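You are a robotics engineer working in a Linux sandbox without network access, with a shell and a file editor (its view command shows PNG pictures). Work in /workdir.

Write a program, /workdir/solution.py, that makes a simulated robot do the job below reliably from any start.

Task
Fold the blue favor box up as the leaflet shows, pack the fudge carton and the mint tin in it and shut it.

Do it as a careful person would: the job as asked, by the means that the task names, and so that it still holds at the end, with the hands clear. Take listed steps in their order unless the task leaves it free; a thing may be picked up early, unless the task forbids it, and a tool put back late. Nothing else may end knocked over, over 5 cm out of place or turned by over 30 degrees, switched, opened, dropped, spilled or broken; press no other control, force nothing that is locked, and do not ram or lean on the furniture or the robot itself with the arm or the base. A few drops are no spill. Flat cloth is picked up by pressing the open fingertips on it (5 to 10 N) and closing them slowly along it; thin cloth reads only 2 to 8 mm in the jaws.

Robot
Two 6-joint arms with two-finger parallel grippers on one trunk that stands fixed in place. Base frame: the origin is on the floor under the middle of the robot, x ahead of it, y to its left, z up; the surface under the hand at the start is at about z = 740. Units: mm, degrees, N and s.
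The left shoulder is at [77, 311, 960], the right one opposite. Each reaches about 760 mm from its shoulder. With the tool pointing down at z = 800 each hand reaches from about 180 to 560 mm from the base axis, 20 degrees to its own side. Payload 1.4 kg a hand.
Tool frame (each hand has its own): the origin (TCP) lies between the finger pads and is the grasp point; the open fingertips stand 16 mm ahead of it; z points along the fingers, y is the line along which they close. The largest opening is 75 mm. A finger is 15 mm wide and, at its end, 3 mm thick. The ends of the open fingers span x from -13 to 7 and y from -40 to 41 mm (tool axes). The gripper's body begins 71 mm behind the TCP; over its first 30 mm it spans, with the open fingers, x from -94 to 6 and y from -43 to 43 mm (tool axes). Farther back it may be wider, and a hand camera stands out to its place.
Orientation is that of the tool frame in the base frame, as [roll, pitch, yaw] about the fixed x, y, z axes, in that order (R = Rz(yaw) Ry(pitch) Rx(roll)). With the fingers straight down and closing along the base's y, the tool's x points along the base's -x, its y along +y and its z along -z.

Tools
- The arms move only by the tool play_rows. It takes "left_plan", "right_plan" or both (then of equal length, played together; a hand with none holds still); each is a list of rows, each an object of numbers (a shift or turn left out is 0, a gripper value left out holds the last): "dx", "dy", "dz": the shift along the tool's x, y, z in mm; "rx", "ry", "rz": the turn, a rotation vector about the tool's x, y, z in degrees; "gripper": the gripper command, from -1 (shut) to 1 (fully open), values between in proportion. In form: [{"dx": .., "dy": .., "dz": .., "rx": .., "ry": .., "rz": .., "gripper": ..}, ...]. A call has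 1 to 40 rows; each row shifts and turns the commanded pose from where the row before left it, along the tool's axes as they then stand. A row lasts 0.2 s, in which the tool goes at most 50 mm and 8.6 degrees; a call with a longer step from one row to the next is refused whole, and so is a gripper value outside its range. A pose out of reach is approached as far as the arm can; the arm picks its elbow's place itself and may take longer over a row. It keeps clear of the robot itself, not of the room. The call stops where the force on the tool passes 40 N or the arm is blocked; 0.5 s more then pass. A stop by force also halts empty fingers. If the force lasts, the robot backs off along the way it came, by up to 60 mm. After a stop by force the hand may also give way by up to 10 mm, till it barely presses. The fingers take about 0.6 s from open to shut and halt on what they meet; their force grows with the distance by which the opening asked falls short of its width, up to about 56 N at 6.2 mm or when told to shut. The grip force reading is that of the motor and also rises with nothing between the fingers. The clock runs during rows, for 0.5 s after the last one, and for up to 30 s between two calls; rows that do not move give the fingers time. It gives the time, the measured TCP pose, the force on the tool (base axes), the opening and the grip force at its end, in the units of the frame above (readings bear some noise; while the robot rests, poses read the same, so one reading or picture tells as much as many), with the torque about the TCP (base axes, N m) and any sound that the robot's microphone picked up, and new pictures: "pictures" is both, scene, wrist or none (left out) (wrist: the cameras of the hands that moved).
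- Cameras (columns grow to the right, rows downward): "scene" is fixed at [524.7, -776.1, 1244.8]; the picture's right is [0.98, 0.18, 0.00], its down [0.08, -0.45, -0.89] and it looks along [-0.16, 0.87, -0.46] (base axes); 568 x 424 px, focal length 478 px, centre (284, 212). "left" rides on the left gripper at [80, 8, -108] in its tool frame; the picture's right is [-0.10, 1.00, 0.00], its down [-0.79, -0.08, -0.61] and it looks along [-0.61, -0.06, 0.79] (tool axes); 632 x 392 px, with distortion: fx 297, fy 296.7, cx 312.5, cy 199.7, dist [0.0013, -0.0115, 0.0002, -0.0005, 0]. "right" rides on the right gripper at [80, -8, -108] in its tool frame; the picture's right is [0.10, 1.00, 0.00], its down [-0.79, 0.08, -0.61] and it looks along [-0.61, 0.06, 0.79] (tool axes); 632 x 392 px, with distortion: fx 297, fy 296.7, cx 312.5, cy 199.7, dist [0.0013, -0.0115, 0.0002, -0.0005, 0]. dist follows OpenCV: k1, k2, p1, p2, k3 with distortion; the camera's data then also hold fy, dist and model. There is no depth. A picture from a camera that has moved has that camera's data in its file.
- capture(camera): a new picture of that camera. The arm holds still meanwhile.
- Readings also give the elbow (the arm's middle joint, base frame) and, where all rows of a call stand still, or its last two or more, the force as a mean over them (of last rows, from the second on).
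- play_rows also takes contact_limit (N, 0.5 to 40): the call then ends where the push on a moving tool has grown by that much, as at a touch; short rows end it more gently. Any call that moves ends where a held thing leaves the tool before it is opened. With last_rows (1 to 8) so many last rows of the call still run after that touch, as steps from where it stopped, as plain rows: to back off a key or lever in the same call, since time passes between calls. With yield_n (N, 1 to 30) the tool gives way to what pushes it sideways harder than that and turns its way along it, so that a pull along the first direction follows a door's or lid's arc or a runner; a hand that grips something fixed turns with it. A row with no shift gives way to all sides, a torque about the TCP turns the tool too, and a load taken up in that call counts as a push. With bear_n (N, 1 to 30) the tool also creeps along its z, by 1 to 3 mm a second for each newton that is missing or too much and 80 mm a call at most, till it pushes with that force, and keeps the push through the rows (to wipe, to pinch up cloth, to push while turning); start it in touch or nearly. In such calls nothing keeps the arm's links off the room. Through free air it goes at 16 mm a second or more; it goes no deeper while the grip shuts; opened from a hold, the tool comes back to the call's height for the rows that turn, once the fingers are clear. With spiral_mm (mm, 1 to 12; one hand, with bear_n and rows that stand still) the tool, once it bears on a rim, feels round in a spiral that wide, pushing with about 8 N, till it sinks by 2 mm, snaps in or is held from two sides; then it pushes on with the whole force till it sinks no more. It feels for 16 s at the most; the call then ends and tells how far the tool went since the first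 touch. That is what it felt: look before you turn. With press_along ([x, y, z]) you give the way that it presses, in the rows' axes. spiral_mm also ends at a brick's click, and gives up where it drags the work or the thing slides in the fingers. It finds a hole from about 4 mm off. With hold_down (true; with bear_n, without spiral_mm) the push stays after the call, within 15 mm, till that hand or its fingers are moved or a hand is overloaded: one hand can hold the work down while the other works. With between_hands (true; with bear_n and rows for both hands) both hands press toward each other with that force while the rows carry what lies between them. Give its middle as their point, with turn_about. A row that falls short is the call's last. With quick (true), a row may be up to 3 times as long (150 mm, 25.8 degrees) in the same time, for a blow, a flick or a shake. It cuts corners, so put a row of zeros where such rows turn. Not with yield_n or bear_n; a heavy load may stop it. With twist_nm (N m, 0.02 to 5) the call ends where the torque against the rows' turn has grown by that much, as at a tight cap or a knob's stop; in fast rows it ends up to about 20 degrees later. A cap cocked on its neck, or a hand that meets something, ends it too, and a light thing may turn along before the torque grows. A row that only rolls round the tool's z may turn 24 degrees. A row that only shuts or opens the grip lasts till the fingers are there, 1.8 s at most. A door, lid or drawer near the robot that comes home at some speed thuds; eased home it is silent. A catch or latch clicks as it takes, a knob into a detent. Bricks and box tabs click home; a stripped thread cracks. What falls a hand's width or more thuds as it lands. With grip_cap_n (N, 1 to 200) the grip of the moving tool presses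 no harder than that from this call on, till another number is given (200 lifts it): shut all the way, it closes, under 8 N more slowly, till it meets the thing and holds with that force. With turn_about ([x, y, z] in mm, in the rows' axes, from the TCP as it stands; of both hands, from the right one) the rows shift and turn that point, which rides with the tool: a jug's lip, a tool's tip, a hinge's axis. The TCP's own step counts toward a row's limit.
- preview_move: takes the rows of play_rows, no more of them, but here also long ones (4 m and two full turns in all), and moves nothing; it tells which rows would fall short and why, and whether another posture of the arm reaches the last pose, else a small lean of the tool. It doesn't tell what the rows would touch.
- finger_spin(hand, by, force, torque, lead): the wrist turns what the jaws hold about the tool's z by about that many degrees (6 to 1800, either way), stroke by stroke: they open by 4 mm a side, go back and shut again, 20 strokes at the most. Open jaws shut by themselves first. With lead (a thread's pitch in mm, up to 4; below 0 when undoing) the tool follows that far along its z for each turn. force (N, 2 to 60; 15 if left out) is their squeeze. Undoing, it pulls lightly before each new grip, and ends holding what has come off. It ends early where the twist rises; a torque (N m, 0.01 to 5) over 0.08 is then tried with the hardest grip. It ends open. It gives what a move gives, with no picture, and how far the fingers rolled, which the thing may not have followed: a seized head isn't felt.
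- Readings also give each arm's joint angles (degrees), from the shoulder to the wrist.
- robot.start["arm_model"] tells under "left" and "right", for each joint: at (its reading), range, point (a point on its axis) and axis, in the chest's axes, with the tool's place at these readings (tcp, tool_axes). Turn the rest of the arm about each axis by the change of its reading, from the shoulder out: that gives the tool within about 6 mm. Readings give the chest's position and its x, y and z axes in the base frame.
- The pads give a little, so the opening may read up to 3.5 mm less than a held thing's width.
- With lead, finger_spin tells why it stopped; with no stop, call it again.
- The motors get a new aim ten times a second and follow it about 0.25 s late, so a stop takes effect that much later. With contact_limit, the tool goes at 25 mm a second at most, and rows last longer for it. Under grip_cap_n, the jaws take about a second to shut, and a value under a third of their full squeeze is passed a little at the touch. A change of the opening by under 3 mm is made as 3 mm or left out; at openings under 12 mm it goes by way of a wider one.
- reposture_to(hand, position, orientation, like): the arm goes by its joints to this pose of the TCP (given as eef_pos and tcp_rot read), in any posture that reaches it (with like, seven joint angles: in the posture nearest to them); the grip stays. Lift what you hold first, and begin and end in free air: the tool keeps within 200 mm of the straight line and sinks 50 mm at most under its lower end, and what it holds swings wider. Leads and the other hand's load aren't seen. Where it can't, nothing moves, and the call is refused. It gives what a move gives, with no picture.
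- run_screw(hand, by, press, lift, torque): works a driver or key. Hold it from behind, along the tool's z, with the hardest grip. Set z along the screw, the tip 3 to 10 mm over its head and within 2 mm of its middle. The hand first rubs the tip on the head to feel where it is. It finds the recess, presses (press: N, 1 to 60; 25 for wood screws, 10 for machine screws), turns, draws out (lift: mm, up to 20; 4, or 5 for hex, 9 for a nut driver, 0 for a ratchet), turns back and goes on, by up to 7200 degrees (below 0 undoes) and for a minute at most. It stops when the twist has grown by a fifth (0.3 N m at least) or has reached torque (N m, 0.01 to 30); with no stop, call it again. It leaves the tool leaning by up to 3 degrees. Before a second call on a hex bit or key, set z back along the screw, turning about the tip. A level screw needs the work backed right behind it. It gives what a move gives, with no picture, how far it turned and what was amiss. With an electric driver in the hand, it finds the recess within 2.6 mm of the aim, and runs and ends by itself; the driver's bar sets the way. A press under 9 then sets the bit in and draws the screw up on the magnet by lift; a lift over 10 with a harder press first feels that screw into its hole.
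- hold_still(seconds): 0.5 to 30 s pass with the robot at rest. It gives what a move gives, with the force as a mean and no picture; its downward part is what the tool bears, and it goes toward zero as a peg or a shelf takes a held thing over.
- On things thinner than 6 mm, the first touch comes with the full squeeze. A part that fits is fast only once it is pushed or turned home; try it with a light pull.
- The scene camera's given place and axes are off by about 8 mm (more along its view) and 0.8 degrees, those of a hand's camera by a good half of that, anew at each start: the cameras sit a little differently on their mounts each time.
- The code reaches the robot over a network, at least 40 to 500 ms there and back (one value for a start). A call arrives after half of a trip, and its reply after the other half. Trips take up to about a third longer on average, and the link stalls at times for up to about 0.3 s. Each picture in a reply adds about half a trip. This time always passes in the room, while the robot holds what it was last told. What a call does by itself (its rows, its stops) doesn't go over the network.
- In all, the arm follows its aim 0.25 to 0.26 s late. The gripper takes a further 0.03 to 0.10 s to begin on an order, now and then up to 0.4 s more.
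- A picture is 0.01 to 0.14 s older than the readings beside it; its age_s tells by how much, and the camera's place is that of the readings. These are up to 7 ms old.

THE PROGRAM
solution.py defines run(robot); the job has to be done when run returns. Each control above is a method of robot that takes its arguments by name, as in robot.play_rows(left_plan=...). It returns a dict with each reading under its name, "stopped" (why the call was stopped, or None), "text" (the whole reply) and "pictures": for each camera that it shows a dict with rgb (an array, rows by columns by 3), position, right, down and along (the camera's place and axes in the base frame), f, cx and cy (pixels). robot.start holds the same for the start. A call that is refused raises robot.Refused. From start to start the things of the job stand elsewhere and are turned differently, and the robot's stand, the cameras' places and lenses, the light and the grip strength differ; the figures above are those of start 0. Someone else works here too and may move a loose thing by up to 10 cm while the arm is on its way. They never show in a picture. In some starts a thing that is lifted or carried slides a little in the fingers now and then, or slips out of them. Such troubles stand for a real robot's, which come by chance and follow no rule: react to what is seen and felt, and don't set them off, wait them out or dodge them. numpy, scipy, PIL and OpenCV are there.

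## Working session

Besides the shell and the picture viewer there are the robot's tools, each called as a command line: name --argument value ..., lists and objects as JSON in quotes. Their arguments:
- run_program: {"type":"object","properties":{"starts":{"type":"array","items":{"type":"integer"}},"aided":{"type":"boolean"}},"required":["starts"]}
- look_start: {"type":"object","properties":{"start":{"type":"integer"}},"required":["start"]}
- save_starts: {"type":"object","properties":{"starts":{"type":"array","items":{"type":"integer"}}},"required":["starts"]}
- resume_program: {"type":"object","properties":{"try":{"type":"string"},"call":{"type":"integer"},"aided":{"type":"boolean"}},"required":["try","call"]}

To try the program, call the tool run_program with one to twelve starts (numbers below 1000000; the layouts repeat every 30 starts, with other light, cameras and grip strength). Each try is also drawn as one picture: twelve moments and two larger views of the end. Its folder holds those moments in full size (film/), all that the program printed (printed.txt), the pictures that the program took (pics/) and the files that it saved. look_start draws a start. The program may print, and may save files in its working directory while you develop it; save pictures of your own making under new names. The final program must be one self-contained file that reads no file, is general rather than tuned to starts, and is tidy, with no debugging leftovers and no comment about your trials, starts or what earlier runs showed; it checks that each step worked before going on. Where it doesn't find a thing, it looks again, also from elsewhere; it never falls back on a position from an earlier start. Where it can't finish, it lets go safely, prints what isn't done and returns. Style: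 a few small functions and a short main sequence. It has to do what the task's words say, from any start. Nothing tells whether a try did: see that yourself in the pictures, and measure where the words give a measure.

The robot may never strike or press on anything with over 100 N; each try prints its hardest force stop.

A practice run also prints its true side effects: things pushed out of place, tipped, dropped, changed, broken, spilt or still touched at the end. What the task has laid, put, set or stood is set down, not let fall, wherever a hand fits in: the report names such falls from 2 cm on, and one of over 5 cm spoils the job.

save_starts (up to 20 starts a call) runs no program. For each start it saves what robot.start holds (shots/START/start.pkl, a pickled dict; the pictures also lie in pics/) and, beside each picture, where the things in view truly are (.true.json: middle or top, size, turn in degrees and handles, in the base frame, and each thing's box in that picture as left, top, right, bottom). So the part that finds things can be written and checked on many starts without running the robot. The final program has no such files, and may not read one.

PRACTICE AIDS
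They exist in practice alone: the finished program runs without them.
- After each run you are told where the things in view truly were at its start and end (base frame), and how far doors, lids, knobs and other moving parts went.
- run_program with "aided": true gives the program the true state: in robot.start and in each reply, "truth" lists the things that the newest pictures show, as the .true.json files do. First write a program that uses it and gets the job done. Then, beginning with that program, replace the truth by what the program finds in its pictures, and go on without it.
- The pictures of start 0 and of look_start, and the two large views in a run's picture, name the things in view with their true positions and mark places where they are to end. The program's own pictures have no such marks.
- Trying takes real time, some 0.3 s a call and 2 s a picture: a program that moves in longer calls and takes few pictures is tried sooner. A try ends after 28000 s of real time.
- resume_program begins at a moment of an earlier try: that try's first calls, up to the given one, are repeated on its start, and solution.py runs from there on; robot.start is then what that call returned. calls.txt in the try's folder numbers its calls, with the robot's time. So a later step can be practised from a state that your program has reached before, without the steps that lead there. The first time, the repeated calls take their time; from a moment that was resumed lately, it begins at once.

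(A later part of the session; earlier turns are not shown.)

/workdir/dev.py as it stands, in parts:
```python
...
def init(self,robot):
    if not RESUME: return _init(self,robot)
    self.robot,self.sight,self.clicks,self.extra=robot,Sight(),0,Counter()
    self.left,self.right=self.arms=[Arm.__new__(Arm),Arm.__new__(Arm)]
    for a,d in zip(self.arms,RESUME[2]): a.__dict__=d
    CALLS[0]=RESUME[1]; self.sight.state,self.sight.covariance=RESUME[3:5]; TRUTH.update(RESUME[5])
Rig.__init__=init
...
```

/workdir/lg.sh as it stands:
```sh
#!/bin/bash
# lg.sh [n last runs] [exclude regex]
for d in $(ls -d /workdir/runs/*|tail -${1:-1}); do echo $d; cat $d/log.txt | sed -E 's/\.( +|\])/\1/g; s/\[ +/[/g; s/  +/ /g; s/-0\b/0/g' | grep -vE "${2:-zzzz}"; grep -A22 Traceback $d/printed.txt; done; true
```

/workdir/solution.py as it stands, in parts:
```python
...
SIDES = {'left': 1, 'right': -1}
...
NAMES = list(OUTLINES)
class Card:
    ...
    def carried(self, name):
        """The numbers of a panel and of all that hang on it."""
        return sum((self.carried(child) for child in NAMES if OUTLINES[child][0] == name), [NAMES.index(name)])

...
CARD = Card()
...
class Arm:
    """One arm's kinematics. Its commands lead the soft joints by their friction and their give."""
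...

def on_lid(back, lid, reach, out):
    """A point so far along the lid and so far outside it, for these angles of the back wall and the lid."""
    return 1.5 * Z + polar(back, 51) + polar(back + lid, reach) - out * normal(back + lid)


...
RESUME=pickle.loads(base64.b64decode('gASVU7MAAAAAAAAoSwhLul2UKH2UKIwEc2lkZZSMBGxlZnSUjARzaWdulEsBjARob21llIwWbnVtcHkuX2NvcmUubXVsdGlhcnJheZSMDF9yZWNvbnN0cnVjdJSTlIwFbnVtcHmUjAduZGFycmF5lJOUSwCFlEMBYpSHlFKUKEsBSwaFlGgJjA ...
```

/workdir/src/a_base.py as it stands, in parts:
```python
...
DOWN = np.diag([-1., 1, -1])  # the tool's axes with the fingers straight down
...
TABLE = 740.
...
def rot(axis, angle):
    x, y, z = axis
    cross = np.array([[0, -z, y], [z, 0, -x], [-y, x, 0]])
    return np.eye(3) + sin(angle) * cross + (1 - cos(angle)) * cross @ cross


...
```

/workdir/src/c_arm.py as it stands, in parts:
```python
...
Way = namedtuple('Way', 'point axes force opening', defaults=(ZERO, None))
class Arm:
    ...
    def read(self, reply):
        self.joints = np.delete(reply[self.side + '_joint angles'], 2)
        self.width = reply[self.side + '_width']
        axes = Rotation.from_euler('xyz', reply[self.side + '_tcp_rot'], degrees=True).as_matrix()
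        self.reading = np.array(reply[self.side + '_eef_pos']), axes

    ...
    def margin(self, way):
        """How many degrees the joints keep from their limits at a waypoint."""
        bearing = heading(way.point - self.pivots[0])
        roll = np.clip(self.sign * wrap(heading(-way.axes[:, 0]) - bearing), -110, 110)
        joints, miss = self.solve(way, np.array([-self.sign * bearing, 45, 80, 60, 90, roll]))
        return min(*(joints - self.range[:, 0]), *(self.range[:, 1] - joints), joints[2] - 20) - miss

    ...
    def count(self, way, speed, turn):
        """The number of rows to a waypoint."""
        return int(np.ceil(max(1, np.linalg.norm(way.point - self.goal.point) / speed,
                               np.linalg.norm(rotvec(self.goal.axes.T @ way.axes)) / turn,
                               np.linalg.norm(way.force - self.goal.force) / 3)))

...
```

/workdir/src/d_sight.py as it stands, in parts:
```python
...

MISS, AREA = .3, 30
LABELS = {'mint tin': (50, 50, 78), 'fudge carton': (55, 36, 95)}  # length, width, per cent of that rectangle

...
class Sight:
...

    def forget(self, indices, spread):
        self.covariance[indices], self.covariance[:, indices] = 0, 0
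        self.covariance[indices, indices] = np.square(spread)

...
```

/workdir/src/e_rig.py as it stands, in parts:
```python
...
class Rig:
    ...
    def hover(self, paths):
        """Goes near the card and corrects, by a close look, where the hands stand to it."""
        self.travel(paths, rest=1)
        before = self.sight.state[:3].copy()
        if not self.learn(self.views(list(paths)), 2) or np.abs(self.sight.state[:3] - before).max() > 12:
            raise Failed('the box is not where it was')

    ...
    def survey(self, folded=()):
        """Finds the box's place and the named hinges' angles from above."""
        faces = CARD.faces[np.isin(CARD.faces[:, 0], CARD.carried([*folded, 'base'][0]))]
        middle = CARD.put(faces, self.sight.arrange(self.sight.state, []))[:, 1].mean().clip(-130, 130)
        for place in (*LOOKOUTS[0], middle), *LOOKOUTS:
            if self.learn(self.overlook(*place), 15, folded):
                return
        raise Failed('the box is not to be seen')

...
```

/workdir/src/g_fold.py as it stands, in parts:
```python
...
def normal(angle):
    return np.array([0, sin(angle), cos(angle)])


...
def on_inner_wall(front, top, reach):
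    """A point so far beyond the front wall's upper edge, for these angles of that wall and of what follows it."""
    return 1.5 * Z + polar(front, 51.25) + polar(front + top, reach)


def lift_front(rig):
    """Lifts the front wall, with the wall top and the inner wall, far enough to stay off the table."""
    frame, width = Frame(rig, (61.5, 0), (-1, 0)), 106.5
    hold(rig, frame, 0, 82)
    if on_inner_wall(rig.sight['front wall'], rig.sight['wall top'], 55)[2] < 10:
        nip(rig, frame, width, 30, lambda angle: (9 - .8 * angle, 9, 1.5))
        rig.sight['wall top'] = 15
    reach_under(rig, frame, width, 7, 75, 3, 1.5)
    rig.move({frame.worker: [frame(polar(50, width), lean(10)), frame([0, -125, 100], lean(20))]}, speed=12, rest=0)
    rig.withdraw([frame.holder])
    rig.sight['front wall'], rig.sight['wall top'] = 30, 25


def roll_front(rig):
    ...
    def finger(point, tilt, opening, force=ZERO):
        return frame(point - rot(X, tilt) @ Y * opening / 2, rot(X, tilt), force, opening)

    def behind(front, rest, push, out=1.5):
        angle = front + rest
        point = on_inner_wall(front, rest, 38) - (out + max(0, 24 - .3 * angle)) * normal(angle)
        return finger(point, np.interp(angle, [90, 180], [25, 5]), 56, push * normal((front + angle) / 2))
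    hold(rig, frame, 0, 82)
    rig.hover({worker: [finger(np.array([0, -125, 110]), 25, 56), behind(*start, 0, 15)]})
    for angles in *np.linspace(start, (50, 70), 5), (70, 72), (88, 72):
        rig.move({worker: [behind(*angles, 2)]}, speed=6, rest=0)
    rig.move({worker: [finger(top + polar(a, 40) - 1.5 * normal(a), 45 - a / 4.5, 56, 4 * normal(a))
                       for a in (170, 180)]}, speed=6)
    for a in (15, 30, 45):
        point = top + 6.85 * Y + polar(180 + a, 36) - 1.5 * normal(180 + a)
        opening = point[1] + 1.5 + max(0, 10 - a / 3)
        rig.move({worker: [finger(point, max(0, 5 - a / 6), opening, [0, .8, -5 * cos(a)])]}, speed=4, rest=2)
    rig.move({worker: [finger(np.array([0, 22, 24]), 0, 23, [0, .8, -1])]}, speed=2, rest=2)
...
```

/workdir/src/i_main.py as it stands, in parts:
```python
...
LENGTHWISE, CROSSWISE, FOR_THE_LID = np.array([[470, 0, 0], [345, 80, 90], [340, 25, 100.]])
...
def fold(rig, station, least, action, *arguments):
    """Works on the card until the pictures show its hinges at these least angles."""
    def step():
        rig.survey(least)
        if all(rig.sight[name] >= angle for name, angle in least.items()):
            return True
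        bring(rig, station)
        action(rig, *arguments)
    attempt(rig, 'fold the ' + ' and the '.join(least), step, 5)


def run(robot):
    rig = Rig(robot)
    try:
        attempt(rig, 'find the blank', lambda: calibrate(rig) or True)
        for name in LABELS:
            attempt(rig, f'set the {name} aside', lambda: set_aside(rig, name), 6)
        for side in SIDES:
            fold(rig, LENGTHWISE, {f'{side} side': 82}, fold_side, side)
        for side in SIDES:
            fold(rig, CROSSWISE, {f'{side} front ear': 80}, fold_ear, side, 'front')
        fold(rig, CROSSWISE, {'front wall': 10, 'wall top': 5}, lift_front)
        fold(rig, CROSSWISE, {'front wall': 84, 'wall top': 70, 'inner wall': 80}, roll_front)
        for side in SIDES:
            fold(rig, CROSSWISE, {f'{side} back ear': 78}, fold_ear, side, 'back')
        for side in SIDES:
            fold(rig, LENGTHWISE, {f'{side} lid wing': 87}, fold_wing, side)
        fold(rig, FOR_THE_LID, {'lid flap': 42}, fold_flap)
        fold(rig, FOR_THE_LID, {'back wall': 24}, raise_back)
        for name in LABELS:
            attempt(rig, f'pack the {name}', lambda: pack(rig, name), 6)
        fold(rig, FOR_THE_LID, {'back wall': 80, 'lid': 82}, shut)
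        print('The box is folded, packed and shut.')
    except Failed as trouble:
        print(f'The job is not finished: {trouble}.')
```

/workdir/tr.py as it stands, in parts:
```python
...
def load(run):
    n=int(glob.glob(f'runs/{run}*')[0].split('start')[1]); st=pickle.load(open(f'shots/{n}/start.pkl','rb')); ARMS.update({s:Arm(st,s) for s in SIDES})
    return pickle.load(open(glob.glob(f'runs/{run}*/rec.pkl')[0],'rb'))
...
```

View /workdir/v/a.png

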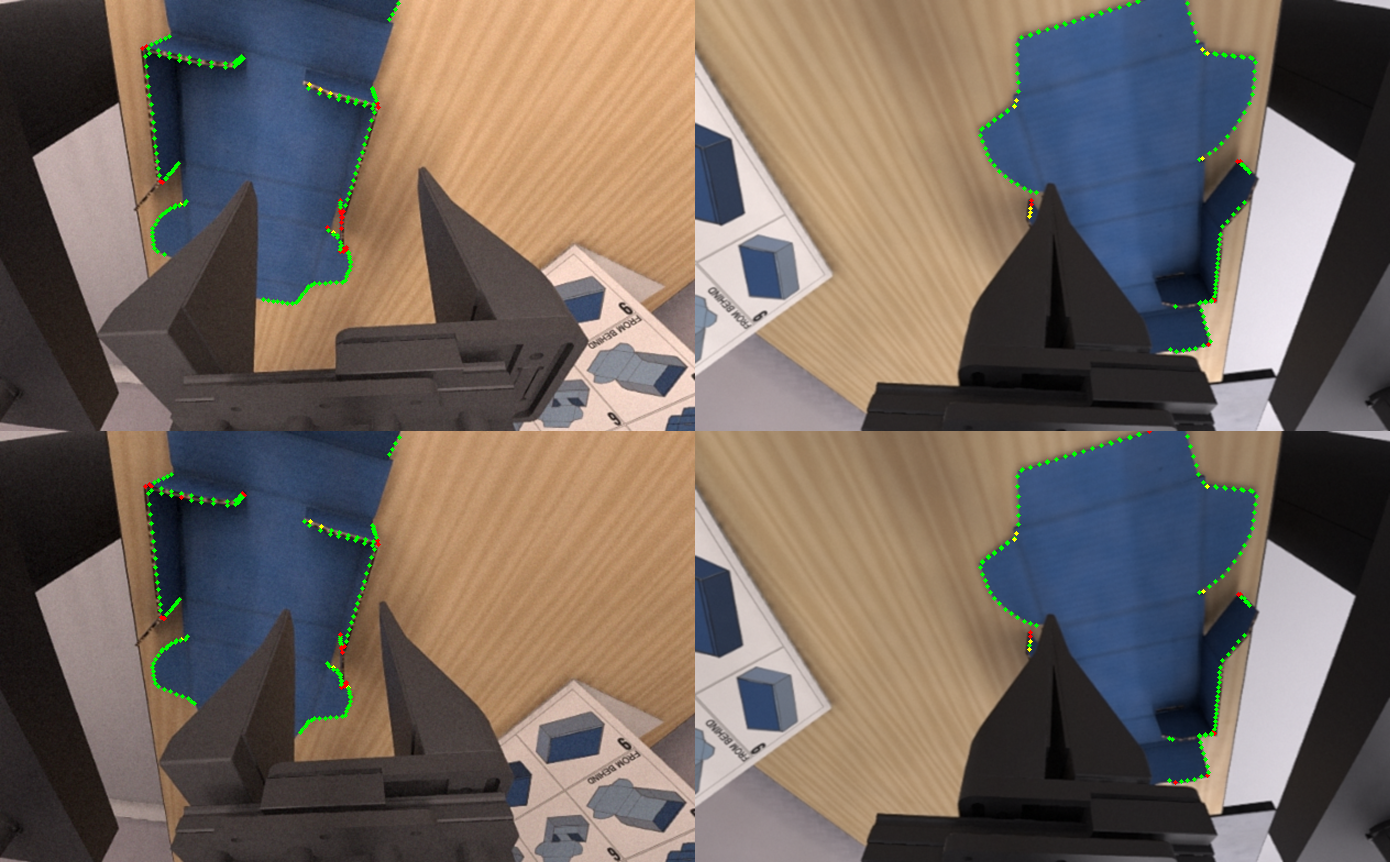

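```bash
cd /workdir && python3 - <<'EOF'
exec(open('tr.py').read().split("if __name__")[0])
a=ARMS['left']
for x,y,z,sw,p in [(385,150,180,-70,0),(385,150,180,-70,-8),(385,150,165,-70,0),(370,150,170,-70,0),(370,150,175,-70,-5),(350,150,180,-70,0)]:
    print((x,y,z,sw,p),[round(a.margin(Way(np.array([x,y+m,TABLE+z]),rot(Z,sw)@rot(Y,p)@DOWN)),1) for m in (-130,-100,-50,0,60,130)])
EOF
cat cov.py | head -30; cat dry2.py | head -70
```

```text
(385, 150, 180, -70, 0) [np.float64(-8.1), np.float64(7.2), np.float64(12.7), np.float64(16.2), np.float64(18.6), np.float64(20.1)]
(385, 150, 180, -70, -8) [np.float64(15.8), np.float64(18.8), np.float64(22.0), np.float64(23.7), np.float64(24.3), np.float64(23.7)]
(385, 150, 165, -70, 0) [np.float64(5.9), np.float64(10.8), np.float64(16.1), np.float64(19.4), np.float64(21.9), np.float64(23.3)]
(370, 150, 170, -70, 0) [np.float64(7.5), np.float64(11.8), np.float64(16.6), np.float64(19.7), np.float64(21.9), np.float64(23.1)]
(370, 150, 175, -70, -5) [np.float64(14.4), np.float64(17.6), np.float64(21.2), np.float64(23.2), np.float64(24.3), np.float64(24.3)]
(350, 150, 180, -70, 0) [np.float64(8.2), np.float64(12.0), np.float64(16.3), np.float64(19.0), np.float64(20.9), np.float64(21.8)]
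exec(open('dry2.py').read().split("if __name__")[0])
g=Rig(types.SimpleNamespace(start=ST)); a=g.left; v=View(ST['pictures']['left'],a)
mask=cv2.dilate(np.uint8(cv2.imread('runs/067_start0/pics/136_left.png').max(2)<95)&np.uint8(np.arange(392)[:,None]>140),np.ones((9,9))).astype(np.float32)
def cover(x,y,z,sw,tx=0,ty=0):
    R=rot(Z,sw)@rot(Y,ty)@rot(X,tx)@DOWN; p=np.array([x,y,TABLE+z]); m=a.margin(Way(p,R)); tcp=p-R@TIP
    v.eye=tcp+R@v.mount[0]; v.axes=R@v.mount[1]
    G=np.stack(np.meshgrid(np.arange(600,-601,-40),np.arange(680,139,-40),[750]),-1)[:,:,0][...,[1,0,2]]
    vis=(v.sample(mask,v.project(G),1,0)==0)&(np.linalg.norm(G-v.eye,axis=2)<520)
    return [f'{(x,y,z,sw,tx,ty)} m={m:.0f}'.ljust(33)[:33]]+[''.join('#' if k else '|' if j==15 else '.' for j,k in enumerate(r))+'  ' for r in vis]
if __name__=='__main__':
  C=[cover(*c) for c in eval(sys.argv[1])]
  for k in range(0,len(C),4):
    for i,rows in enumerate(zip(*C[k:k+4])): print(f'{720-40*i if i else "":4}',*rows)
import pickle,sys,types,glob
for f in sorted(glob.glob('src/*.py')): exec(open(f).read())
np.set_printoptions(precision=0,suppress=True,linewidth=200)
ST=pickle.load(open('shots/0/start.pkl','rb'))
KS=np.array([[-95.5,34.3,-82.5,6.7],[-28.8,43.3,-73.5,9.6],[-22.1,-10.5,-25.7,8.4],[91,6.8,-128.5,12.2],[-37.5,-1.2,-154.2,27]]); KT=np.r_[KS,KS[:3]*[1,-1,1,1],[[0,0,10,8]]]
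def balls(a,q):
    p,R,P,A=a.chain(q); C=p+(KT[:,:3]*[1,a.sign,1])@R.T
    return np.r_[C,[P[3],P[4]+A[4]*30.9,P[4]-A[4]*27.7,(P[3]+P[4])/2]],np.r_[KT[:,3],49.2,33.3,34.7,30.1]
class Dry(Rig):
    def __init__(s,pose,angles={}):
        Rig.__init__(s,types.SimpleNamespace(start=ST)); s.sight.state[:3]=pose; s.q={a:a.joints for a in s.arms}; s.n=0
        for k,v in angles.items(): s.sight[k]=v
        s.reset(); s.overlook(*LOOKOUTS[0]); s.reset()
    def reset(s): s.m=(99,); s.gap=(999,); s.n=0
    def play(s,ticks,**k):
        fr=sys._getframe(1)
        while fr.f_code.co_name in('move','travel','hover','grip','withdraw'): fr=fr.f_back
        tag=f'{fr.f_code.co_name}:{fr.f_lineno}'; s.n+=len(ticks)*.2+.8
        for t in ticks:
            for a,(q,w) in t.items():
                s.q[a]=q; m=np.minimum(q-a.range[:,0],a.range[:,1]-q); m[2]=q[2]-15
                s.m=min(s.m,(round(m.min()),a.side,int(m.argmin())+1,tag))
                if w is not None: a.width=w
            (A,ra),(B,rb)=(balls(a,s.q[a]) for a in s.arms)
            s.gap=min(s.gap,(round((np.linalg.norm(A[:,None]-B[None],axis=2)-ra[:,None]-rb).min()),tag))
        for a in s.arms: a.joints=a.wanted.copy()
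    def wait(s,t): s.n+=t
    def views(s,arms): s.n+=1; return [types.SimpleNamespace(find=lambda n:(5,*s.item))]*2
    def learn(s,*a): return True
check_held=lambda *a:None
def locate(g,n): g.overlook(*LOOKOUTS[0]); return np.array(g.item,float)
def trial(pose,fn,*args,angles={},item=None):
    g=Dry(pose,angles); g.item=item
    try: fn(g,*args); g.overlook(*LOOKOUTS[0])
    except Failed as e:
        import traceback; return str(e)+' '+str([f'{t.name}:{t.lineno}' for t in traceback.extract_tb(e.__traceback__)[1:-2]])
    return g.m,g.gap,round(g.n)
if __name__=='__main__':
  print('look',trial(LENGTHWISE,lambda g:[g.overlook(*p) for p in LOOKOUTS]))
  for s in SIDES:
    print(s,'side',trial(LENGTHWISE,fold_side,s)); print('wing',trial(LENGTHWISE,fold_wing,s))
    for e in('front','back'): print(e,'ear',trial(CROSSWISE,fold_ear,s,e,angles={f'{s} {e} ear':-20}))
  for f in(lift_front,roll_front): print(f.__name__,trial(CROSSWISE,f))
  for f in(fold_flap,raise_back): print(f.__name__,trial(FOR_THE_LID,f))
  print('shut',trial(FOR_THE_LID,shut,angles={'back wall':33}))
  print('pack',trial(FOR_THE_LID,pack,'fudge carton',item=(380,415,0)),trial(FOR_THE_LID,pack,'mint tin',item=(380,-415,0)))
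  up={'left side':88,'right side':88}
  for a,b in((LENGTHWISE,CROSSWISE),(CROSSWISE,LENGTHWISE),(LENGTHWISE,FOR_THE_LID)): print('carry',trial(a,bring,b,angles=up))
  for p in((403,-22,16),(516,-263,-52),(537,53,-47),(315,-37,-177),(423,166,-178),(499,109,108)): print(p,trial(p,bring,LENGTHWISE))
```

```bash
cd /workdir && python3 - <<'EOF'
def sub(f,a,b):
    s=open(f).read(); assert a in s,(f,a); open(f,'w').write(s.replace(a,b,1))
sub('src/d_sight.py',"MISS, AREA = .3, 30\n","")
sub('src/d_sight.py',"- MISS)","- .35)")
sub('src/d_sight.py',"/ AREA","/ 20")
sub('src/d_sight.py',"""    def forget(""","""    def doubt(self, name):
        return np.sqrt(self.covariance.diagonal()[3 + NAMES.index(name)])

    def forget(""")
sub('src/e_rig.py',"(385, 150, 180, -70, 0)","(385, 150, 180, -70, -5)")
sub('src/e_rig.py',"""        faces = CARD.faces[np.isin(CARD.faces[:, 0], CARD.carried([*folded, 'base'][0]))]
""","""        first = [*folded, 'base'][0]
        faces = CARD.faces[np.isin(CARD.faces[:, 0], CARD.carried(first))]
""")
sub('src/e_rig.py',"15, folded):","15, folded) and self.sight.doubt(first) < 3.5:")
sub('src/g_fold.py',"""    rig.hover({worker: [finger(np.array([0, -125, 110]), 25, 56), behind(*start, 0, 15)]})
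""","""    rig.hover({worker: [finger(np.array([0, -125, 110]), 25, 56), behind(*start, 0, 18)]})
""")
sub('src/g_fold.py',"""push, out=1.5):
        angle = front + rest
        point = on_inner_wall(front, rest, 38) - (out + max(0, 24 - .3 * angle)) * normal(angle)
""","""push, gap=0):
        angle = front + rest
        point = on_inner_wall(front, rest, 38) - max(1.5, 25.5 - .3 * angle) * normal(angle) - gap * Y
""")
sub('src/g_fold.py',"""def on_lid(""","""def fold_front(rig):
    edge = on_inner_wall(rig.sight['front wall'], rig.sight['wall top'] + rig.sight['inner wall'], 55)
    (lift_front if edge[1] < -60 and edge[2] < 35 else roll_front)(rig)


def on_lid(""")
sub('src/g_fold.py',"rig.sight['wall top'], 55)[2] < 10","rig.sight['wall top'] + rig.sight['inner wall'], 55)[2] < 10")
sub('src/i_main.py',"""        fold(rig, CROSSWISE, {'front wall': 10, 'wall top': 5}, lift_front)
        fold(rig, CROSSWISE, {'front wall': 84, 'wall top': 70, 'inner wall': 80}, roll_front)
""","""        fold(rig, CROSSWISE, {'front wall': 84, 'wall top': 70, 'inner wall': 80}, fold_front)
""")
sub('src/i_main.py',"step, 5)","step, 6)")
sub('dev.py',"""    CALLS[0]=RESUME[1];""","""    for a in self.arms: a.__dict__.setdefault('gains',np.array(GAINS[a.side]))
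    CALLS[0]=RESUME[1];""")
EOF
cat > build.sh <<'EOF'
#!/bin/bash
# build.sh 'python settings' [run step [as step]]
cd /workdir; cat src/*.py dev.py > solution.py; echo "$1" >> solution.py
if [ -n "$2" ]; then f=$(ls runs/$2*/mark_$3.pkl); echo "RESUME=list(pickle.loads(base64.b64decode('$(base64 -w0 $f)'))); RESUME[0]=${4:-$3}" >> solution.py
python3 - <<PY
import pickle
exec(open('tr.py').read().split("if __name__")[0])
m=pickle.load(open('$f','rb')); print('resume','$(dirname $f)',m[1])
if 'gains' not in m[2][0]:
    st=pickle.load(open('shots/%s/start.pkl'%'$(dirname $f)'.split('start')[1],'rb')); open('solution.py','a').write('GAINS=%r\n'%{s:Arm(st,s).gains.tolist() for s in SIDES})
else: open('solution.py','a').write("GAINS=dict(left=0,right=0)\n")
PY
fi
python3 -c "exec(open('solution.py').read())"
EOF
./build.sh "VERB=2; STOP=9; KEEP=1; TRIES=2; WATCH=('lift','roll_front','fold_ear')" 075 9 8
```

```text
resume runs/075_start22 219Traceback (most recent call last):
  File "<stdin>", line 26, in <module>
  File "<stdin>", line 2, in sub
AssertionError: ('src/g_fold.py', 'def on_lid(')
```

```bash
cd /workdir && grep -n "^def " src/g_fold.py src/h_shut.py | cut -c1-80 && python3 - <<'EOF'
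def sub(f,a,b):
    s=open(f).read(); assert a in s,(f,a); open(f,'w').write(s.replace(a,b,1))
open('src/g_fold.py','a').write('''

def fold_front(rig):
    edge = on_inner_wall(rig.sight['front wall'], rig.sight['wall top'] + rig.sight['inner wall'], 55)
    (lift_front if edge[1] < -60 and edge[2] < 35 else roll_front)(rig)
''')
sub('src/g_fold.py',"rig.sight['wall top'], 55)[2] < 10","rig.sight['wall top'] + rig.sight['inner wall'], 55)[2] < 10")
sub('src/i_main.py',"""        fold(rig, CROSSWISE, {'front wall': 10, 'wall top': 5}, lift_front)
        fold(rig, CROSSWISE, {'front wall': 84, 'wall top': 70, 'inner wall': 80}, roll_front)
""","""        fold(rig, CROSSWISE, {'front wall': 84, 'wall top': 70, 'inner wall': 80}, fold_front)
""")
sub('src/i_main.py',"step, 5)","step, 6)")
sub('dev.py',"""    CALLS[0]=RESUME[1];""","""    for a in self.arms: a.__dict__.setdefault('gains',np.array(GAINS[a.side]))
    CALLS[0]=RESUME[1];""")
EOF
cat > sub.py <<'EOF'
import glob
def sub(a,b,f=None):
    F=[f] if f else [g for g in sorted(glob.glob('/workdir/src/*.py')) if a in open(g).read()]
    assert len(F)==1,(F,a); s=open(F[0]).read(); assert s.count(a)==1,(s.count(a),a); open(F[0],'w').write(s.replace(a,b))
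def between(a,b,new):
    F=[g for g in sorted(glob.glob('/workdir/src/*.py')) if a in open(g).read()]; assert len(F)==1,(F,a)
    s=open(F[0]).read(); i=s.index(a); j=s.index(b,i+1) if b else len(s); open(F[0],'w').write(s[:i]+new+s[j:])
EOF
./build.sh "VERB=2; STOP=9; KEEP=1; TRIES=2; WATCH=('lift','roll_front','fold_ear')" 075 9 8
```

```text
src/g_fold.py:5:def polar(angle, radius):
src/g_fold.py:10:def normal(angle):
src/g_fold.py:14:def lean(angle):
src/g_fold.py:18:def hold(rig, frame, x, y):
src/g_fold.py:27:def meet(rig, frame, width, push):
src/g_fold.py:39:def lift(rig, frame, width, drop, top, stance):
src/g_fold.py:59:def nip(rig, frame, width, top, stance):
src/g_fold.py:68:def reach_under(rig, frame, width, rest, top, push, force):
src/g_fold.py:75:def overbend(rig, frame, width, table, top, moment):
src/g_fold.py:97:def crease(rig, name, hinge, inward, width, pin, top, moment):
src/g_fold.py:112:def fold_side(rig, side):
src/g_fold.py:117:def fold_wing(rig, side):
src/g_fold.py:121:def fold_flap(rig):
src/g_fold.py:125:def fold_ear(rig, side, end):
src/g_fold.py:148:def on_inner_wall(front, top, reach):
src/g_fold.py:153:def lift_front(rig):
src/g_fold.py:166:def roll_front(rig):
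src/h_shut.py:3:def on_lid(back, lid, reach, out):
src/h_shut.py:8:def on_flap(back, lid, flap, reach, out=0):
src/h_shut.py:12:def raise_back(rig):
src/h_shut.py:36:def pack(rig, name):
src/h_shut.py:49:def push_lid(frame, back, lid, reach=80, out=3):
src/h_shut.py:56:def lower_lid(rig, frame):
src/h_shut.py:75:def tuck_flap(rig, frame):
src/h_shut.py:106:def shut(rig):
resume runs/075_start22 219
```

resume_program --try "runs/075_start22" --call 219 --aided true

```text
start 22: the program ran to its end; ended at 641 s after 59 calls; force stops 0; side effects: none; picture: runs/076_start22/film.png
truly, at the start (base frame, mm): blue favor box middle [394.0, -85.0, 741.0], turned 134.0 degrees; fudge carton middle [442.0, 228.0, 749.0], turned 127.0 degrees; blue favor box inside top [393.0, -86.0, 743.0], turned 134.0 degrees; mint tin middle [460.0, -410.0, 749.0], turned 97.0 degrees; blue favor box right side middle [316.0, -5.0, 741.0], turned to -0.0 degrees (shut 90.0, open 0.0); blue favor box right front ear middle [379.0, 56.0, 741.0], turned to -0.0 degrees (shut 90.0, open 0.0); blue favor box right back ear middle [254.0, -65.0, 741.0], turned to 0.0 degrees (shut 90.0, open 0.0); blue favor box lid middle [273.0, -203.0, 741.0], turned to -0.0 degrees (shut 90.0, open 0.0); blue favor box back wall middle [331.0, -146.0, 741.0], turned to -0.0 degrees (shut 90.0, open 0.0); blue favor box right lid wing middle [201.0, -133.0, 741.0], turned to 0.0 degrees (shut 90.0, open 0.0); blue favor box front wall middle [457.0, -24.0, 741.0], turned to -0.0 degrees (shut 90.0, open 0.0); blue favor box wall top middle [478.0, -4.0, 741.0], turned to -0.0 degrees (shut 90.0, open 0.0); blue favor box lid flap middle [217.0, -257.0, 741.0], turned to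 0.0 degrees (shut 90.0, open 0.0); blue favor box left lid wing middle [340.0, -277.0, 741.0], turned to 0.0 degrees (shut 90.0, open 0.0); blue favor box left back ear middle [410.0, -226.0, 741.0], turned to 0.0 degrees (shut 90.0, open 0.0); blue favor box inner wall middle [498.0, 15.0, 741.0], turned to -0.0 degrees (shut 90.0, open 0.0)
truly, at the end (base frame, mm): blue favor box middle [355.0, 76.0, 741.0], turned 179.0 degrees; fudge carton middle [342.0, 414.0, 749.0], turned 180.0 degrees; blue favor box inside top [355.0, 74.0, 743.0], turned 179.0 degrees; mint tin middle [460.0, -410.0, 749.0], turned 97.0 degrees; blue favor box inner wall middle [356.0, 176.0, 781.0], turned to 53.0 degrees (shut 90.0, open 0.0); blue favor box left front ear middle [414.0, 135.0, 768.0], turned to 88.0 degrees (shut 90.0, open 0.0); blue favor box right front ear middle [299.0, 136.0, 766.0], turned to 87.2 degrees (shut 90.0, open 0.0); blue favor box wall top middle [356.0, 188.0, 757.0], turned to 56.6 degrees (shut 90.0, open 0.0); blue favor box front wall middle [356.0, 163.0, 748.0], turned to 13.8 degrees (shut 90.0, open 0.0); blue favor box back wall middle [354.0, -11.0, 742.0], turned to 0.0 degrees (shut 90.0, open 0.0); blue favor box right side middle [269.0, 77.0, 767.0], turned to 91.4 degrees (shut 90.0, open 0.0); blue favor box right back ear middle [252.0, -5.0, 767.0], turned to -34.4 degrees (shut 90.0, open 0.0); blue favor box left back ear middle [448.0, -11.0, 767.0], turned to -13.7 degrees (shut 90.0, open 0.0); blue favor box left side middle [442.0, 75.0, 767.0], turned to 87.9 degrees (shut 90.0, open 0.0); blue favor box lid middle [353.0, -93.0, 742.0], turned to -0.1 degrees (shut 90.0, open 0.0); blue favor box right lid wing middle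 [253.0, -95.0, 742.0], turned to 0.1 degrees (shut 90.0, open 0.0)
truly, parts that move: blue favor box right side turns from 90 (shut) to 0 (open) degrees: -0 at the start, -0 to 91.4 on the way, 91.4 at the end; blue favor box right front ear turns from 90 (shut) to 0 (open) degrees: -0 at the start, -0 to 90.1 on the way, 87.2 at the end; blue favor box right back ear turns from 90 (shut) to 0 (open) degrees: 0 at the start, -34.5 to 0 on the way, -34.4 at the end; blue favor box lid turns from 90 (shut) to 0 (open) degrees: -0 at the start, -0.1 to 0.2 on the way, -0.1 at the end; blue favor box back wall turns from 90 (shut) to 0 (open) degrees: -0 at the start, -0 to 0.2 on the way, 0 at the end; blue favor box right lid wing turns from 90 (shut) to 0 (open) degrees: 0 at the start, 0 to 0.1 on the way, 0.1 at the end; blue favor box front wall turns from 90 (shut) to 0 (open) degrees: -0 at the start, -0.3 to 90.5 on the way, 13.8 at the end; blue favor box wall top turns from 90 (shut) to 0 (open) degrees: -0 at the start, -0 to 98.1 on the way, 56.6 at the end
The job is not finished: could not fold the front wall and the wall top and the inner wall.
```

```bash
cd /workdir && ./lg.sh
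```

```text
/workdir/runs/076_start22
== 8 fold the front wall and the wall top and the inner wall call 219 t 0
 #221 step lr ok 0.82 [344 85 90] err [-9 2 -1] fw=24/22 wt=11/23 iw=11/1 4s
 #223 hold rl ok 0.85 [344 85 90] err [-9 2 -1] wt=11/23 iw=11/1 1s
 226 roll_front:13 l[-3 -126 29] d[-3 0 -1] w56 fw=22 wt=23 ls=88 lfe=89 lbe=-13 rs=90 rfe=89 rbe=-34
 #227 roll_front l ok 0.79 [343 85 90] err [-10 2 -1] wt=11/23 iw=11/1 0s
 228 roll_front:15 l[0 -106 33] d[0 2 4] w56 wt=25 iw=2
 229 roll_front:15 l[-1 -88 50] d[-1 4 3] w56 fw=35 wt=28
 230 roll_front:15 l[-1 -69 61] d[-1 4 3] w56 fw=46 wt=31 iw=4
 231 roll_front:15 l[0 -55 68] d[0 2 4] w56 fw=54 wt=35 iw=5
 232 roll_front:15 l[0 -37 72] d[0 5 6] w56 fw=64 wt=40 iw=7
 233 roll_front:15 l[1 -10 72] d[1 6 4] w56 fw=85
 234 roll_front:15 l[0 5 65] d[0 -1 2] w56 fw=90 wt=52 iw=10 lfe=90
 235 roll_front:16 l[0 8 51] d[0 -4 -1] w56 wt=77
 236 roll_front:21 l[1 15 43] d[1 -3 -1] w49 wt=94 ls=90
 237 roll_front:21 l[0 19 38] d[0 0 2] w40 fw=88 wt=97 iw=15
 238 roll_front:21 l[0 16 32] d[0 0 4] w34 iw=28
 ! stop stopped in row 6 (left hand): the held thing left the tool; the commanded pose is now the measured one
 240 roll_front:22 l[0 11 29] d[0 0 5] w22 fw=90 iw=50 lbe=-15
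 241 roll_front:23 l[1 7 29] d[1 4 4] w15 wt=86 iw=77
 243 roll_front:27 l[1 6 28] d[1 3 8] w16 wt=88 iw=75
 244 roll_front:27 l[0 6 27] d[0 2 7] w16
 245 roll_front:27 l[0 6 24] d[0 2 4] w16
 246 roll_front:27 l[-1 6 18] d[-1 2 -2] w18
 247 roll_front:28 l[1 7 22] d[1 4 4] w18
 249 roll_front:30 l[1 3 121] d[1 -1 1] w40 r[-1 108 119] d[-2 -3 -1] w0 fw=51 wt=57 iw=43 ls=88 lfe=88
 #251 step lr ok 0.79 [344 83 90] err [-9 1 0] fw=49/51 wt=52/57 iw=51/43 4s
 #253 hold rl ok 0.76 [344 84 90] err [-9 2 0] wt=50/57 iw=50/43 1s
 256 roll_front:13 l[-2 -41 53] d[-2 5 -1] w56
 #257 roll_front l ok 0.82 [344 85 90] err [-9 2 0] wt=50/57 iw=51/43 0s
 258 roll_front:15 l[3 -23 55] d[3 5 2] w56 fw=59 wt=58
 259 roll_front:15 l[2 -22 57] d[2 9 0] w56 fw=55
 260 roll_front:15 l[2 -26 62] d[2 8 1] w56 fw=51 wt=57
 261 roll_front:15 l[0 -31 66] d[0 7 2] w56
 262 roll_front:15 l[0 -35 68] d[0 7 3] w56
 263 roll_front:15 l[1 -7 71] d[1 9 3] w56
 264 roll_front:15 l[0 13 64] d[0 7 1] w56
 265 roll_front:16 l[0 8 48] d[0 -4 -3] w56 fw=41 wt=70 iw=48
 266 roll_front:21 l[-1 8 45] d[-1 -10 1] w48 fw=43 wt=73 ls=90 lfe=90
 267 roll_front:21 l[0 5 44] d[0 -14 8] w40
 268 roll_front:21 l[-1 -8 35] d[-1 -24 6] w35 fw=27 wt=81 lfe=87 rfe=87
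 269 roll_front:22 l[-1 -16 28] d[-1 -27 4] w24 fw=14 wt=86 iw=50 ls=88 rs=91
 270 roll_front:23 l[-1 -42 38] d[-1 -45 13] w2 fw=0 wt=68 iw=35
 272 roll_front:27 l[-1 -29 29] d[-1 -33 9] w10 wt=58 iw=67
 273 roll_front:27 l[-2 -25 24] d[-2 -29 4] w13 iw=76
 274 roll_front:27 l[-1 -18 15] d[-1 -22 -5] w19 wt=60 iw=95
 275 roll_front:27 l[-1 -17 12] d[-1 -20 -8] w19 wt=66
 276 roll_front:28 l[0 -16 15] d[0 -19 -3] w19 wt=71 iw=90
 278 roll_front:30 l[4 -6 119] d[4 -10 -1] w40 r[-2 108 118] d[-2 -3 -2] w0 fw=14 wt=57 iw=53
END call 278 t 640.8 pics 6
```

```bash
cd /workdir && grep -n "def roll" -A42 steps.py | cut -c1-200; for r in 040 042 043 045; do echo $r; cat runs/$r*/log.txt 2>/dev/null | grep -n "wt=" | cut -c1-170 | head -40; done
```

```text
70:def roll(g,f,W,N):
71-    """f: origin on the front wall's hinge"""
72-    W.use(TIP); top=np.array([0,0,52.75])
73-    def at(p,t,w,F=O): return f(p-rot(X,t)@Y*w/2,rot(X,t),F,w)
74-    def tell(tag):
75-        p,R=W.pose(); q=f.local(p+R@f.S@Y*W.width/2); g.say(f'{tag} w{W.width:.0f} I{q[1:]}',f,[W],N)
76-    edge=lambda a:polar(a,106.5)-13*Z
77-    g.go({W:[at(np.array([0,-118,110]),25,56),at(edge(32)-15*Y,25,56)]},v=15,w=8,still=0); tell('low')
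78-    for a in (45,65,85): g.go({W:[at(edge(x),25,56,normal(x)*x/60) for x in (a-10,a)]},v=8); tell(f'up {a}')
79-    for b in (20,40,60,80,90): g.go({W:[at(top+polar(90+x,41)-1.5*normal(90+x),25-x/4.5,56,4*normal(90+x)) for x in (b-10,b)]},v=6); tell(f'over {b}')
80-    g.shot()
81-    for c in (15,30,45):
82-        p=top+6.85*Y+polar(180+c,36)-1.5*normal(180+c)
83-        g.go({W:[at(p,max(0,5-c/6),p[1]+1.5+max(0,10-c/3),np.array([0,.8,-5*cos(c)]))]},v=4,still=2); tell(f'down {c}')
84-    g.go({W:[at(np.array([0,22,24]),0,23,np.array([0,.8,-1]))]},v=2,still=2); tell('near')
85-    g.go({W:[at(np.array([0,3.5,25]),0,0,np.array([0,.8,1]))]},v=3,still=4); tell('pinch')
86-    g.jaws(W,0,grip_cap_n=10); tell(f'cap {g.last[W.side+"_gripper_force"]}')
87-    for F in (10,16,22,26):
88-        if getattr(g,'clicks',0)<2 or F==22: g.go({W:[at(np.array([0,3.5,20]),0,0,np.array([0,0,-F]))]},v=3,still=3); tell(f'press {F}')
89-    g.go({W:[at(np.array([0,3.5,18]),0,0)]}); g.jaws(W,40,grip_cap_n=200); tell('open'); rise(g,[W],120)
90-LEAN=28
91-def chain(th,la,fl,r,out=0): return 1.5*Z+polar(th,51)+polar(th+la,113.1)+polar(th+la+fl,r)-out*normal(th+la+fl)
92-def between(a,b,n): return [np.array(a)+(np.array(b)-np.array(a))*k for k in np.linspace(0,1,n+1)[1:]]
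93-def raise_back(g,f,W,N,keys):
94-    W.use(TIP); at=lambda k,r=17: f(chain(*k,r),rot(X,90-sum(k))@rot(Y,-LEAN),normal(k[0])*min(1,k[0]/60))
95-    k=(0,0,72); g.go({W:[at(k,90)]},v=40,w=8,grip={W:60},still=0); g.go({W:[at(k)]},v=10,fix=1); g.jaws(W,0); g.say(f'gripped {W.width}',f,[W],N)
96-    for k1,t in keys:
97-        g.go({W:[at(x) for x in between(k,k1,5)]},v=12); k=k1
98-        if t: g.wait(t); g.shot()
99-        g.say(f'at {k}',f,[W],N)
100-    g.go({W:[at(k)[:3]+(0,),at(k,20)[:3]+(75,),at(k,55)]},v=2); g.wait(2); g.shot(); g.say('free',f,[W],N)
101-def lid_at(th,la,s,out=3): return 1.5*Z+polar(th,51)+polar(th+la,s)-out*normal(th+la)
102-def on_lid(f,k,s=80,out=3,F=O):
103-    a=sum(k); return f(lid_at(*k,s,out)-20*X,rot(X,np.interp(a,[36,110],[70,45]))@rot(Y,-15),F+normal(a)*(out<5)*np.interp(a,[50,105],[1,160/s]))
104-def set_lid(g,f,A,N):
105-    k=[g.T[n]['now'] for n in ('back wall','lid')]; A.use(TIP); p,R,_,_=on_lid(f,k,80,22)
106-    g.go({A:[f([0,-230,200],rot(X,40)@rot(Y,-15)),(p-f.M@Y*100,R)]},v=40,w=8,grip={A:0},still=0); g.go({A:[(p,R)]},v=15,fix=1); g.say('under',f,[A],N)
107-    for k1 in ((60,k[1]+2),(88,k[1]+8),(90,25),(90,42)):
108-        g.go({A:[on_lid(f,x) for x in between(k,k1,3)]},v=8); k=k1; g.say(f'at {k}',f,[A],N)
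109-    g.wait(6); g.shot(); g.say('held',f,[A],N)
110-    g.go({A:[on_lid(f,x,80,5) for x in between(k,(48,20),5)]+[on_lid(f,(48,20),80,40)]},v=10); g.say('off',f,[A],N)
111-LEVEL=rot(X,-68)
112-def shut(g,f,A,B,N):
040
1:low w56 I[-105.   40.] l[  -4. -130.   28.] g[-131.   32.] E[-0.  1.] box347,80,741,-270,0 ls=86 rs=86 lfe=90 rfe=89 fw=42 wt=1 iw=1
2:up 45 w56 I[-73.  63.] l[  2. -98.  51.] g[-101.   50.] E[ 0. -0.] box347,80,741,-270,0 ls=86 rs=86 lfe=90 rfe=89 fw=47 wt=1 iw=1
3:up 65 w56 I[-40.  85.] l[  2. -65.  72.] g[-70.  72.] E[-1.  2.] box347,80,741,-270,0 ls=86 rs=86 lfe=90 rfe=89 fw=66 wt=2 iw=2
4:up 85 w56 I[-7. 92.] l[  4. -33.  80.] g[-35.  81.] E[1. 1.] box347,80,741,-270,0 ls=86 rs=86 lfe=90 rfe=89 fw=86 wt=3 iw=2
5:over 20 w56 I[13. 90.] l[  3. -13.  80.] g[-14.  82.] E[ 4. -2.] box347,80,741,-270,0 ls=86 rs=86 lfe=90 rfe=90 fw=90 wt=14 iw=11
6:over 40 w56 I[25. 83.] l[ 2. -2. 76.] g[-2. 77.] E[ 3. -4.] box347,80,741,-270,0 ls=86 rs=86 lfe=91 rfe=91 fw=91 wt=31 iw=13
7:over 60 w56 I[35. 72.] l[ 2.  7. 67.] g[ 7. 69.] E[ 2. -4.] box346,80,741,-270,0 ls=86 rs=86 lfe=93 rfe=92 fw=91 wt=52 iw=13
8:over 80 w56 I[39. 58.] l[ 2. 11. 54.] g[12. 58.] E[ 1. -5.] box346,80,741,-270,0 ls=87 rs=87 lfe=96 rfe=95 fw=91 wt=72 iw=13
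9:over 90 w56 I[39. 53.] l[ 2. 11. 50.] g[13. 52.] E[ 1. -6.] box346,80,741,-270,0 ls=88 rs=88 lfe=96 rfe=95 fw=91 wt=78 iw=15
10:down 15 w47 I[39. 46.] l[ 2. 16. 44.] g[17. 44.] E[ 2. -8.] box346,80,741,-270,0 ls=88 rs=88 lfe=96 rfe=95 fw=91 wt=81 iw=23
11:down 30 w39 I[39. 37.] l[ 2. 19. 37.] g[18. 37.] E[ 1. -6.] box346,80,741,-270,0 ls=89 rs=89 lfe=94 rfe=94 fw=91 wt=89 iw=29
12:down 45 w33 I[32. 28.] l[ 2. 15. 28.] g[15. 30.] E[ 1. -3.] box347,80,741,-270,0 ls=90 rs=90 lfe=93 rfe=93 fw=90 wt=94 iw=41
042
1:down l[-1.  2. 20.] g[ 3. 22.] E[-0.  2.] box349,82,741,-269,0 ls=88 rs=88 lfe=90 rfe=90 fw=90 wt=75 iw=104
2:cap 5 w9.0 22.6 l[ 3.  3. 22.] g[ 3. 22.] E[-0.  0.] box349,80,742,-269,0 ls=89 rs=89 lfe=90 rfe=90 fw=90 wt=76 iw=104
3:press w9.0 l[ 3.  4. 19.] g[ 3. 14.] E[ 0. -9.] box349,80,741,-269,0 ls=89 rs=89 lfe=90 rfe=90 fw=90 wt=76 iw=104
4:cap 8 w9.0 22.5 l[ 3.  4. 19.] g[ 3. 14.] E[ 0. -3.] box349,81,741,-269,0 ls=89 rs=89 lfe=90 rfe=90 fw=90 wt=76 iw=104
5:press w9.0 l[ 2.  4. 18.] g[ 3. 14.] E[  0. -12.] box349,81,742,-269,0 ls=89 rs=89 lfe=90 rfe=90 fw=90 wt=77 iw=104
6:cap 12 w9.0 22.4 l[ 2.  3. 19.] g[ 3. 14.] E[ 0. -3.] box349,81,742,-269,0 ls=89 rs=89 lfe=90 rfe=90 fw=90 wt=77 iw=103
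7:press w9.0 l[ 2.  4. 17.] g[ 3. 14.] E[  0. -17.] box349,81,742,-269,0 ls=89 rs=89 lfe=90 rfe=90 fw=90 wt=79 iw=102
8:cap 20 w9.0 22.5 l[ 3.  4. 19.] g[ 3. 14.] E[ 0. -3.] box349,81,742,-269,0 ls=89 rs=89 lfe=90 rfe=90 fw=90 wt=80 iw=101
10:press w9.1 l[-2.  2. 12.] g[ 3. 14.] E[ -0. -24.] box349,81,742,-269,0 ls=89 rs=89 lfe=90 rfe=90 fw=90 wt=80 iw=100
11:open l[ 2.  5. 19.] g[ 3. 14.] E[ 0. -2.] box349,81,742,-269,0 ls=89 rs=89 lfe=90 rfe=90 fw=90 wt=80 iw=99
12:done box349,81,742,-269,0 ls=89 rs=89 lfe=90 rfe=90 fw=90 wt=80 iw=99
043
045
1:low w56 I[-105.   40.] l[  -4. -130.   28.] g[-131.   32.] E[-0.  1.] box347,80,741,-270,0 ls=86 rs=86 fw=42 wt=1 iw=1
2:up 45 w56 I[-73.  63.] l[  2. -98.  51.] g[-101.   50.] E[ 0. -0.] box347,80,741,-270,0 ls=86 rs=86 fw=47 wt=1 iw=1
3:up 65 w56 I[-40.  85.] l[  2. -65.  72.] g[-70.  72.] E[-1.  2.] box347,80,741,-270,0 ls=86 rs=86 fw=66 wt=2 iw=2
4:up 85 w56 I[-7. 92.] l[  4. -33.  80.] g[-35.  81.] E[1. 1.] box347,80,741,-270,0 ls=86 rs=86 fw=86 wt=3 iw=2
5:over 20 w56 I[14. 90.] l[  3. -12.  80.] g[-14.  82.] E[ 4. -2.] box347,80,741,-270,0 ls=86 rs=86 fw=90 wt=14 iw=12
6:over 40 w56 I[25. 84.] l[ 3. -1. 76.] g[-2. 77.] E[ 3. -3.] box347,80,741,-270,0 ls=86 rs=86 fw=91 wt=31 iw=13
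7:over 60 w56 I[35. 71.] l[ 2.  8. 66.] g[ 7. 69.] E[ 2. -5.] box346,80,741,-270,0 ls=86 rs=86 fw=91 wt=52 iw=13
8:over 80 w56 I[39. 59.] l[ 3. 12. 55.] g[12. 58.] E[ 1. -5.] box346,80,741,-270,0 ls=87 rs=87 fw=91 wt=72 iw=13
9:over 90 w56 I[39. 53.] l[ 2. 11. 50.] g[13. 52.] E[ 1. -6.] box346,80,741,-270,0 ls=88 rs=88 fw=91 wt=78 iw=15
10:down 15 w48 I[40. 45.] l[ 2. 16. 44.] g[18. 44.] E[ 2. -7.] box346,80,741,-270,0 ls=88 rs=88 fw=91 wt=80 iw=26
11:down 30 w41 I[40. 35.] l[ 1. 20. 35.] g[19. 36.] E[ 1. -6.] box346,80,741,-270,0 ls=89 rs=89 fw=91 wt=89 iw=30
12:down 45 w35 I[33. 27.] l[ 2. 16. 27.] g[16. 28.] E[ 1. -4.] box346,80,741,-270,0 ls=90 rs=90 fw=91 wt=94 iw=40
14:near w23 I[21. 23.] l[ 3. 10. 23.] g[10. 24.] E[1. 0.] box347,80,741,-270,0 ls=90 rs=90 fw=90 wt=97 iw=58
15:pinch w8 I[ 8. 26.] l[ 3.  4. 26.] g[ 4. 25.] E[1. 1.] box347,80,741,-270,0 ls=88 rs=89 fw=90 wt=70 iw=110
16:cap 14.4 w9 I[ 9. 26.] l[ 2.  4. 26.] g[ 4. 25.] E[1. 1.] box347,80,741,-270,0 ls=88 rs=89 fw=90 wt=71 iw=110
18:press 10 w9 I[ 7. 22.] l[ 2.  2. 22.] g[ 4. 20.] E[  0. -11.] box347,80,741,-270,0 ls=89 rs=89 fw=90 wt=80 iw=100
19:press 22 w9 I[6. 6.] l[3. 2. 6.] g[ 4. 20.] E[ -0. -14.] box347,80,741,-270,0 ls=89 rs=89 fw=90 wt=84 iw=97
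20:open w40 I[22.  7.] l[3. 2. 7.] g[ 4. 18.] E[-0.  6.] box347,80,741,-270,0 ls=89 rs=89 fw=90 wt=83 iw=96
21:rolled box347,80,741,-270,0 ls=89 rs=89 fw=90 wt=83 iw=96
```

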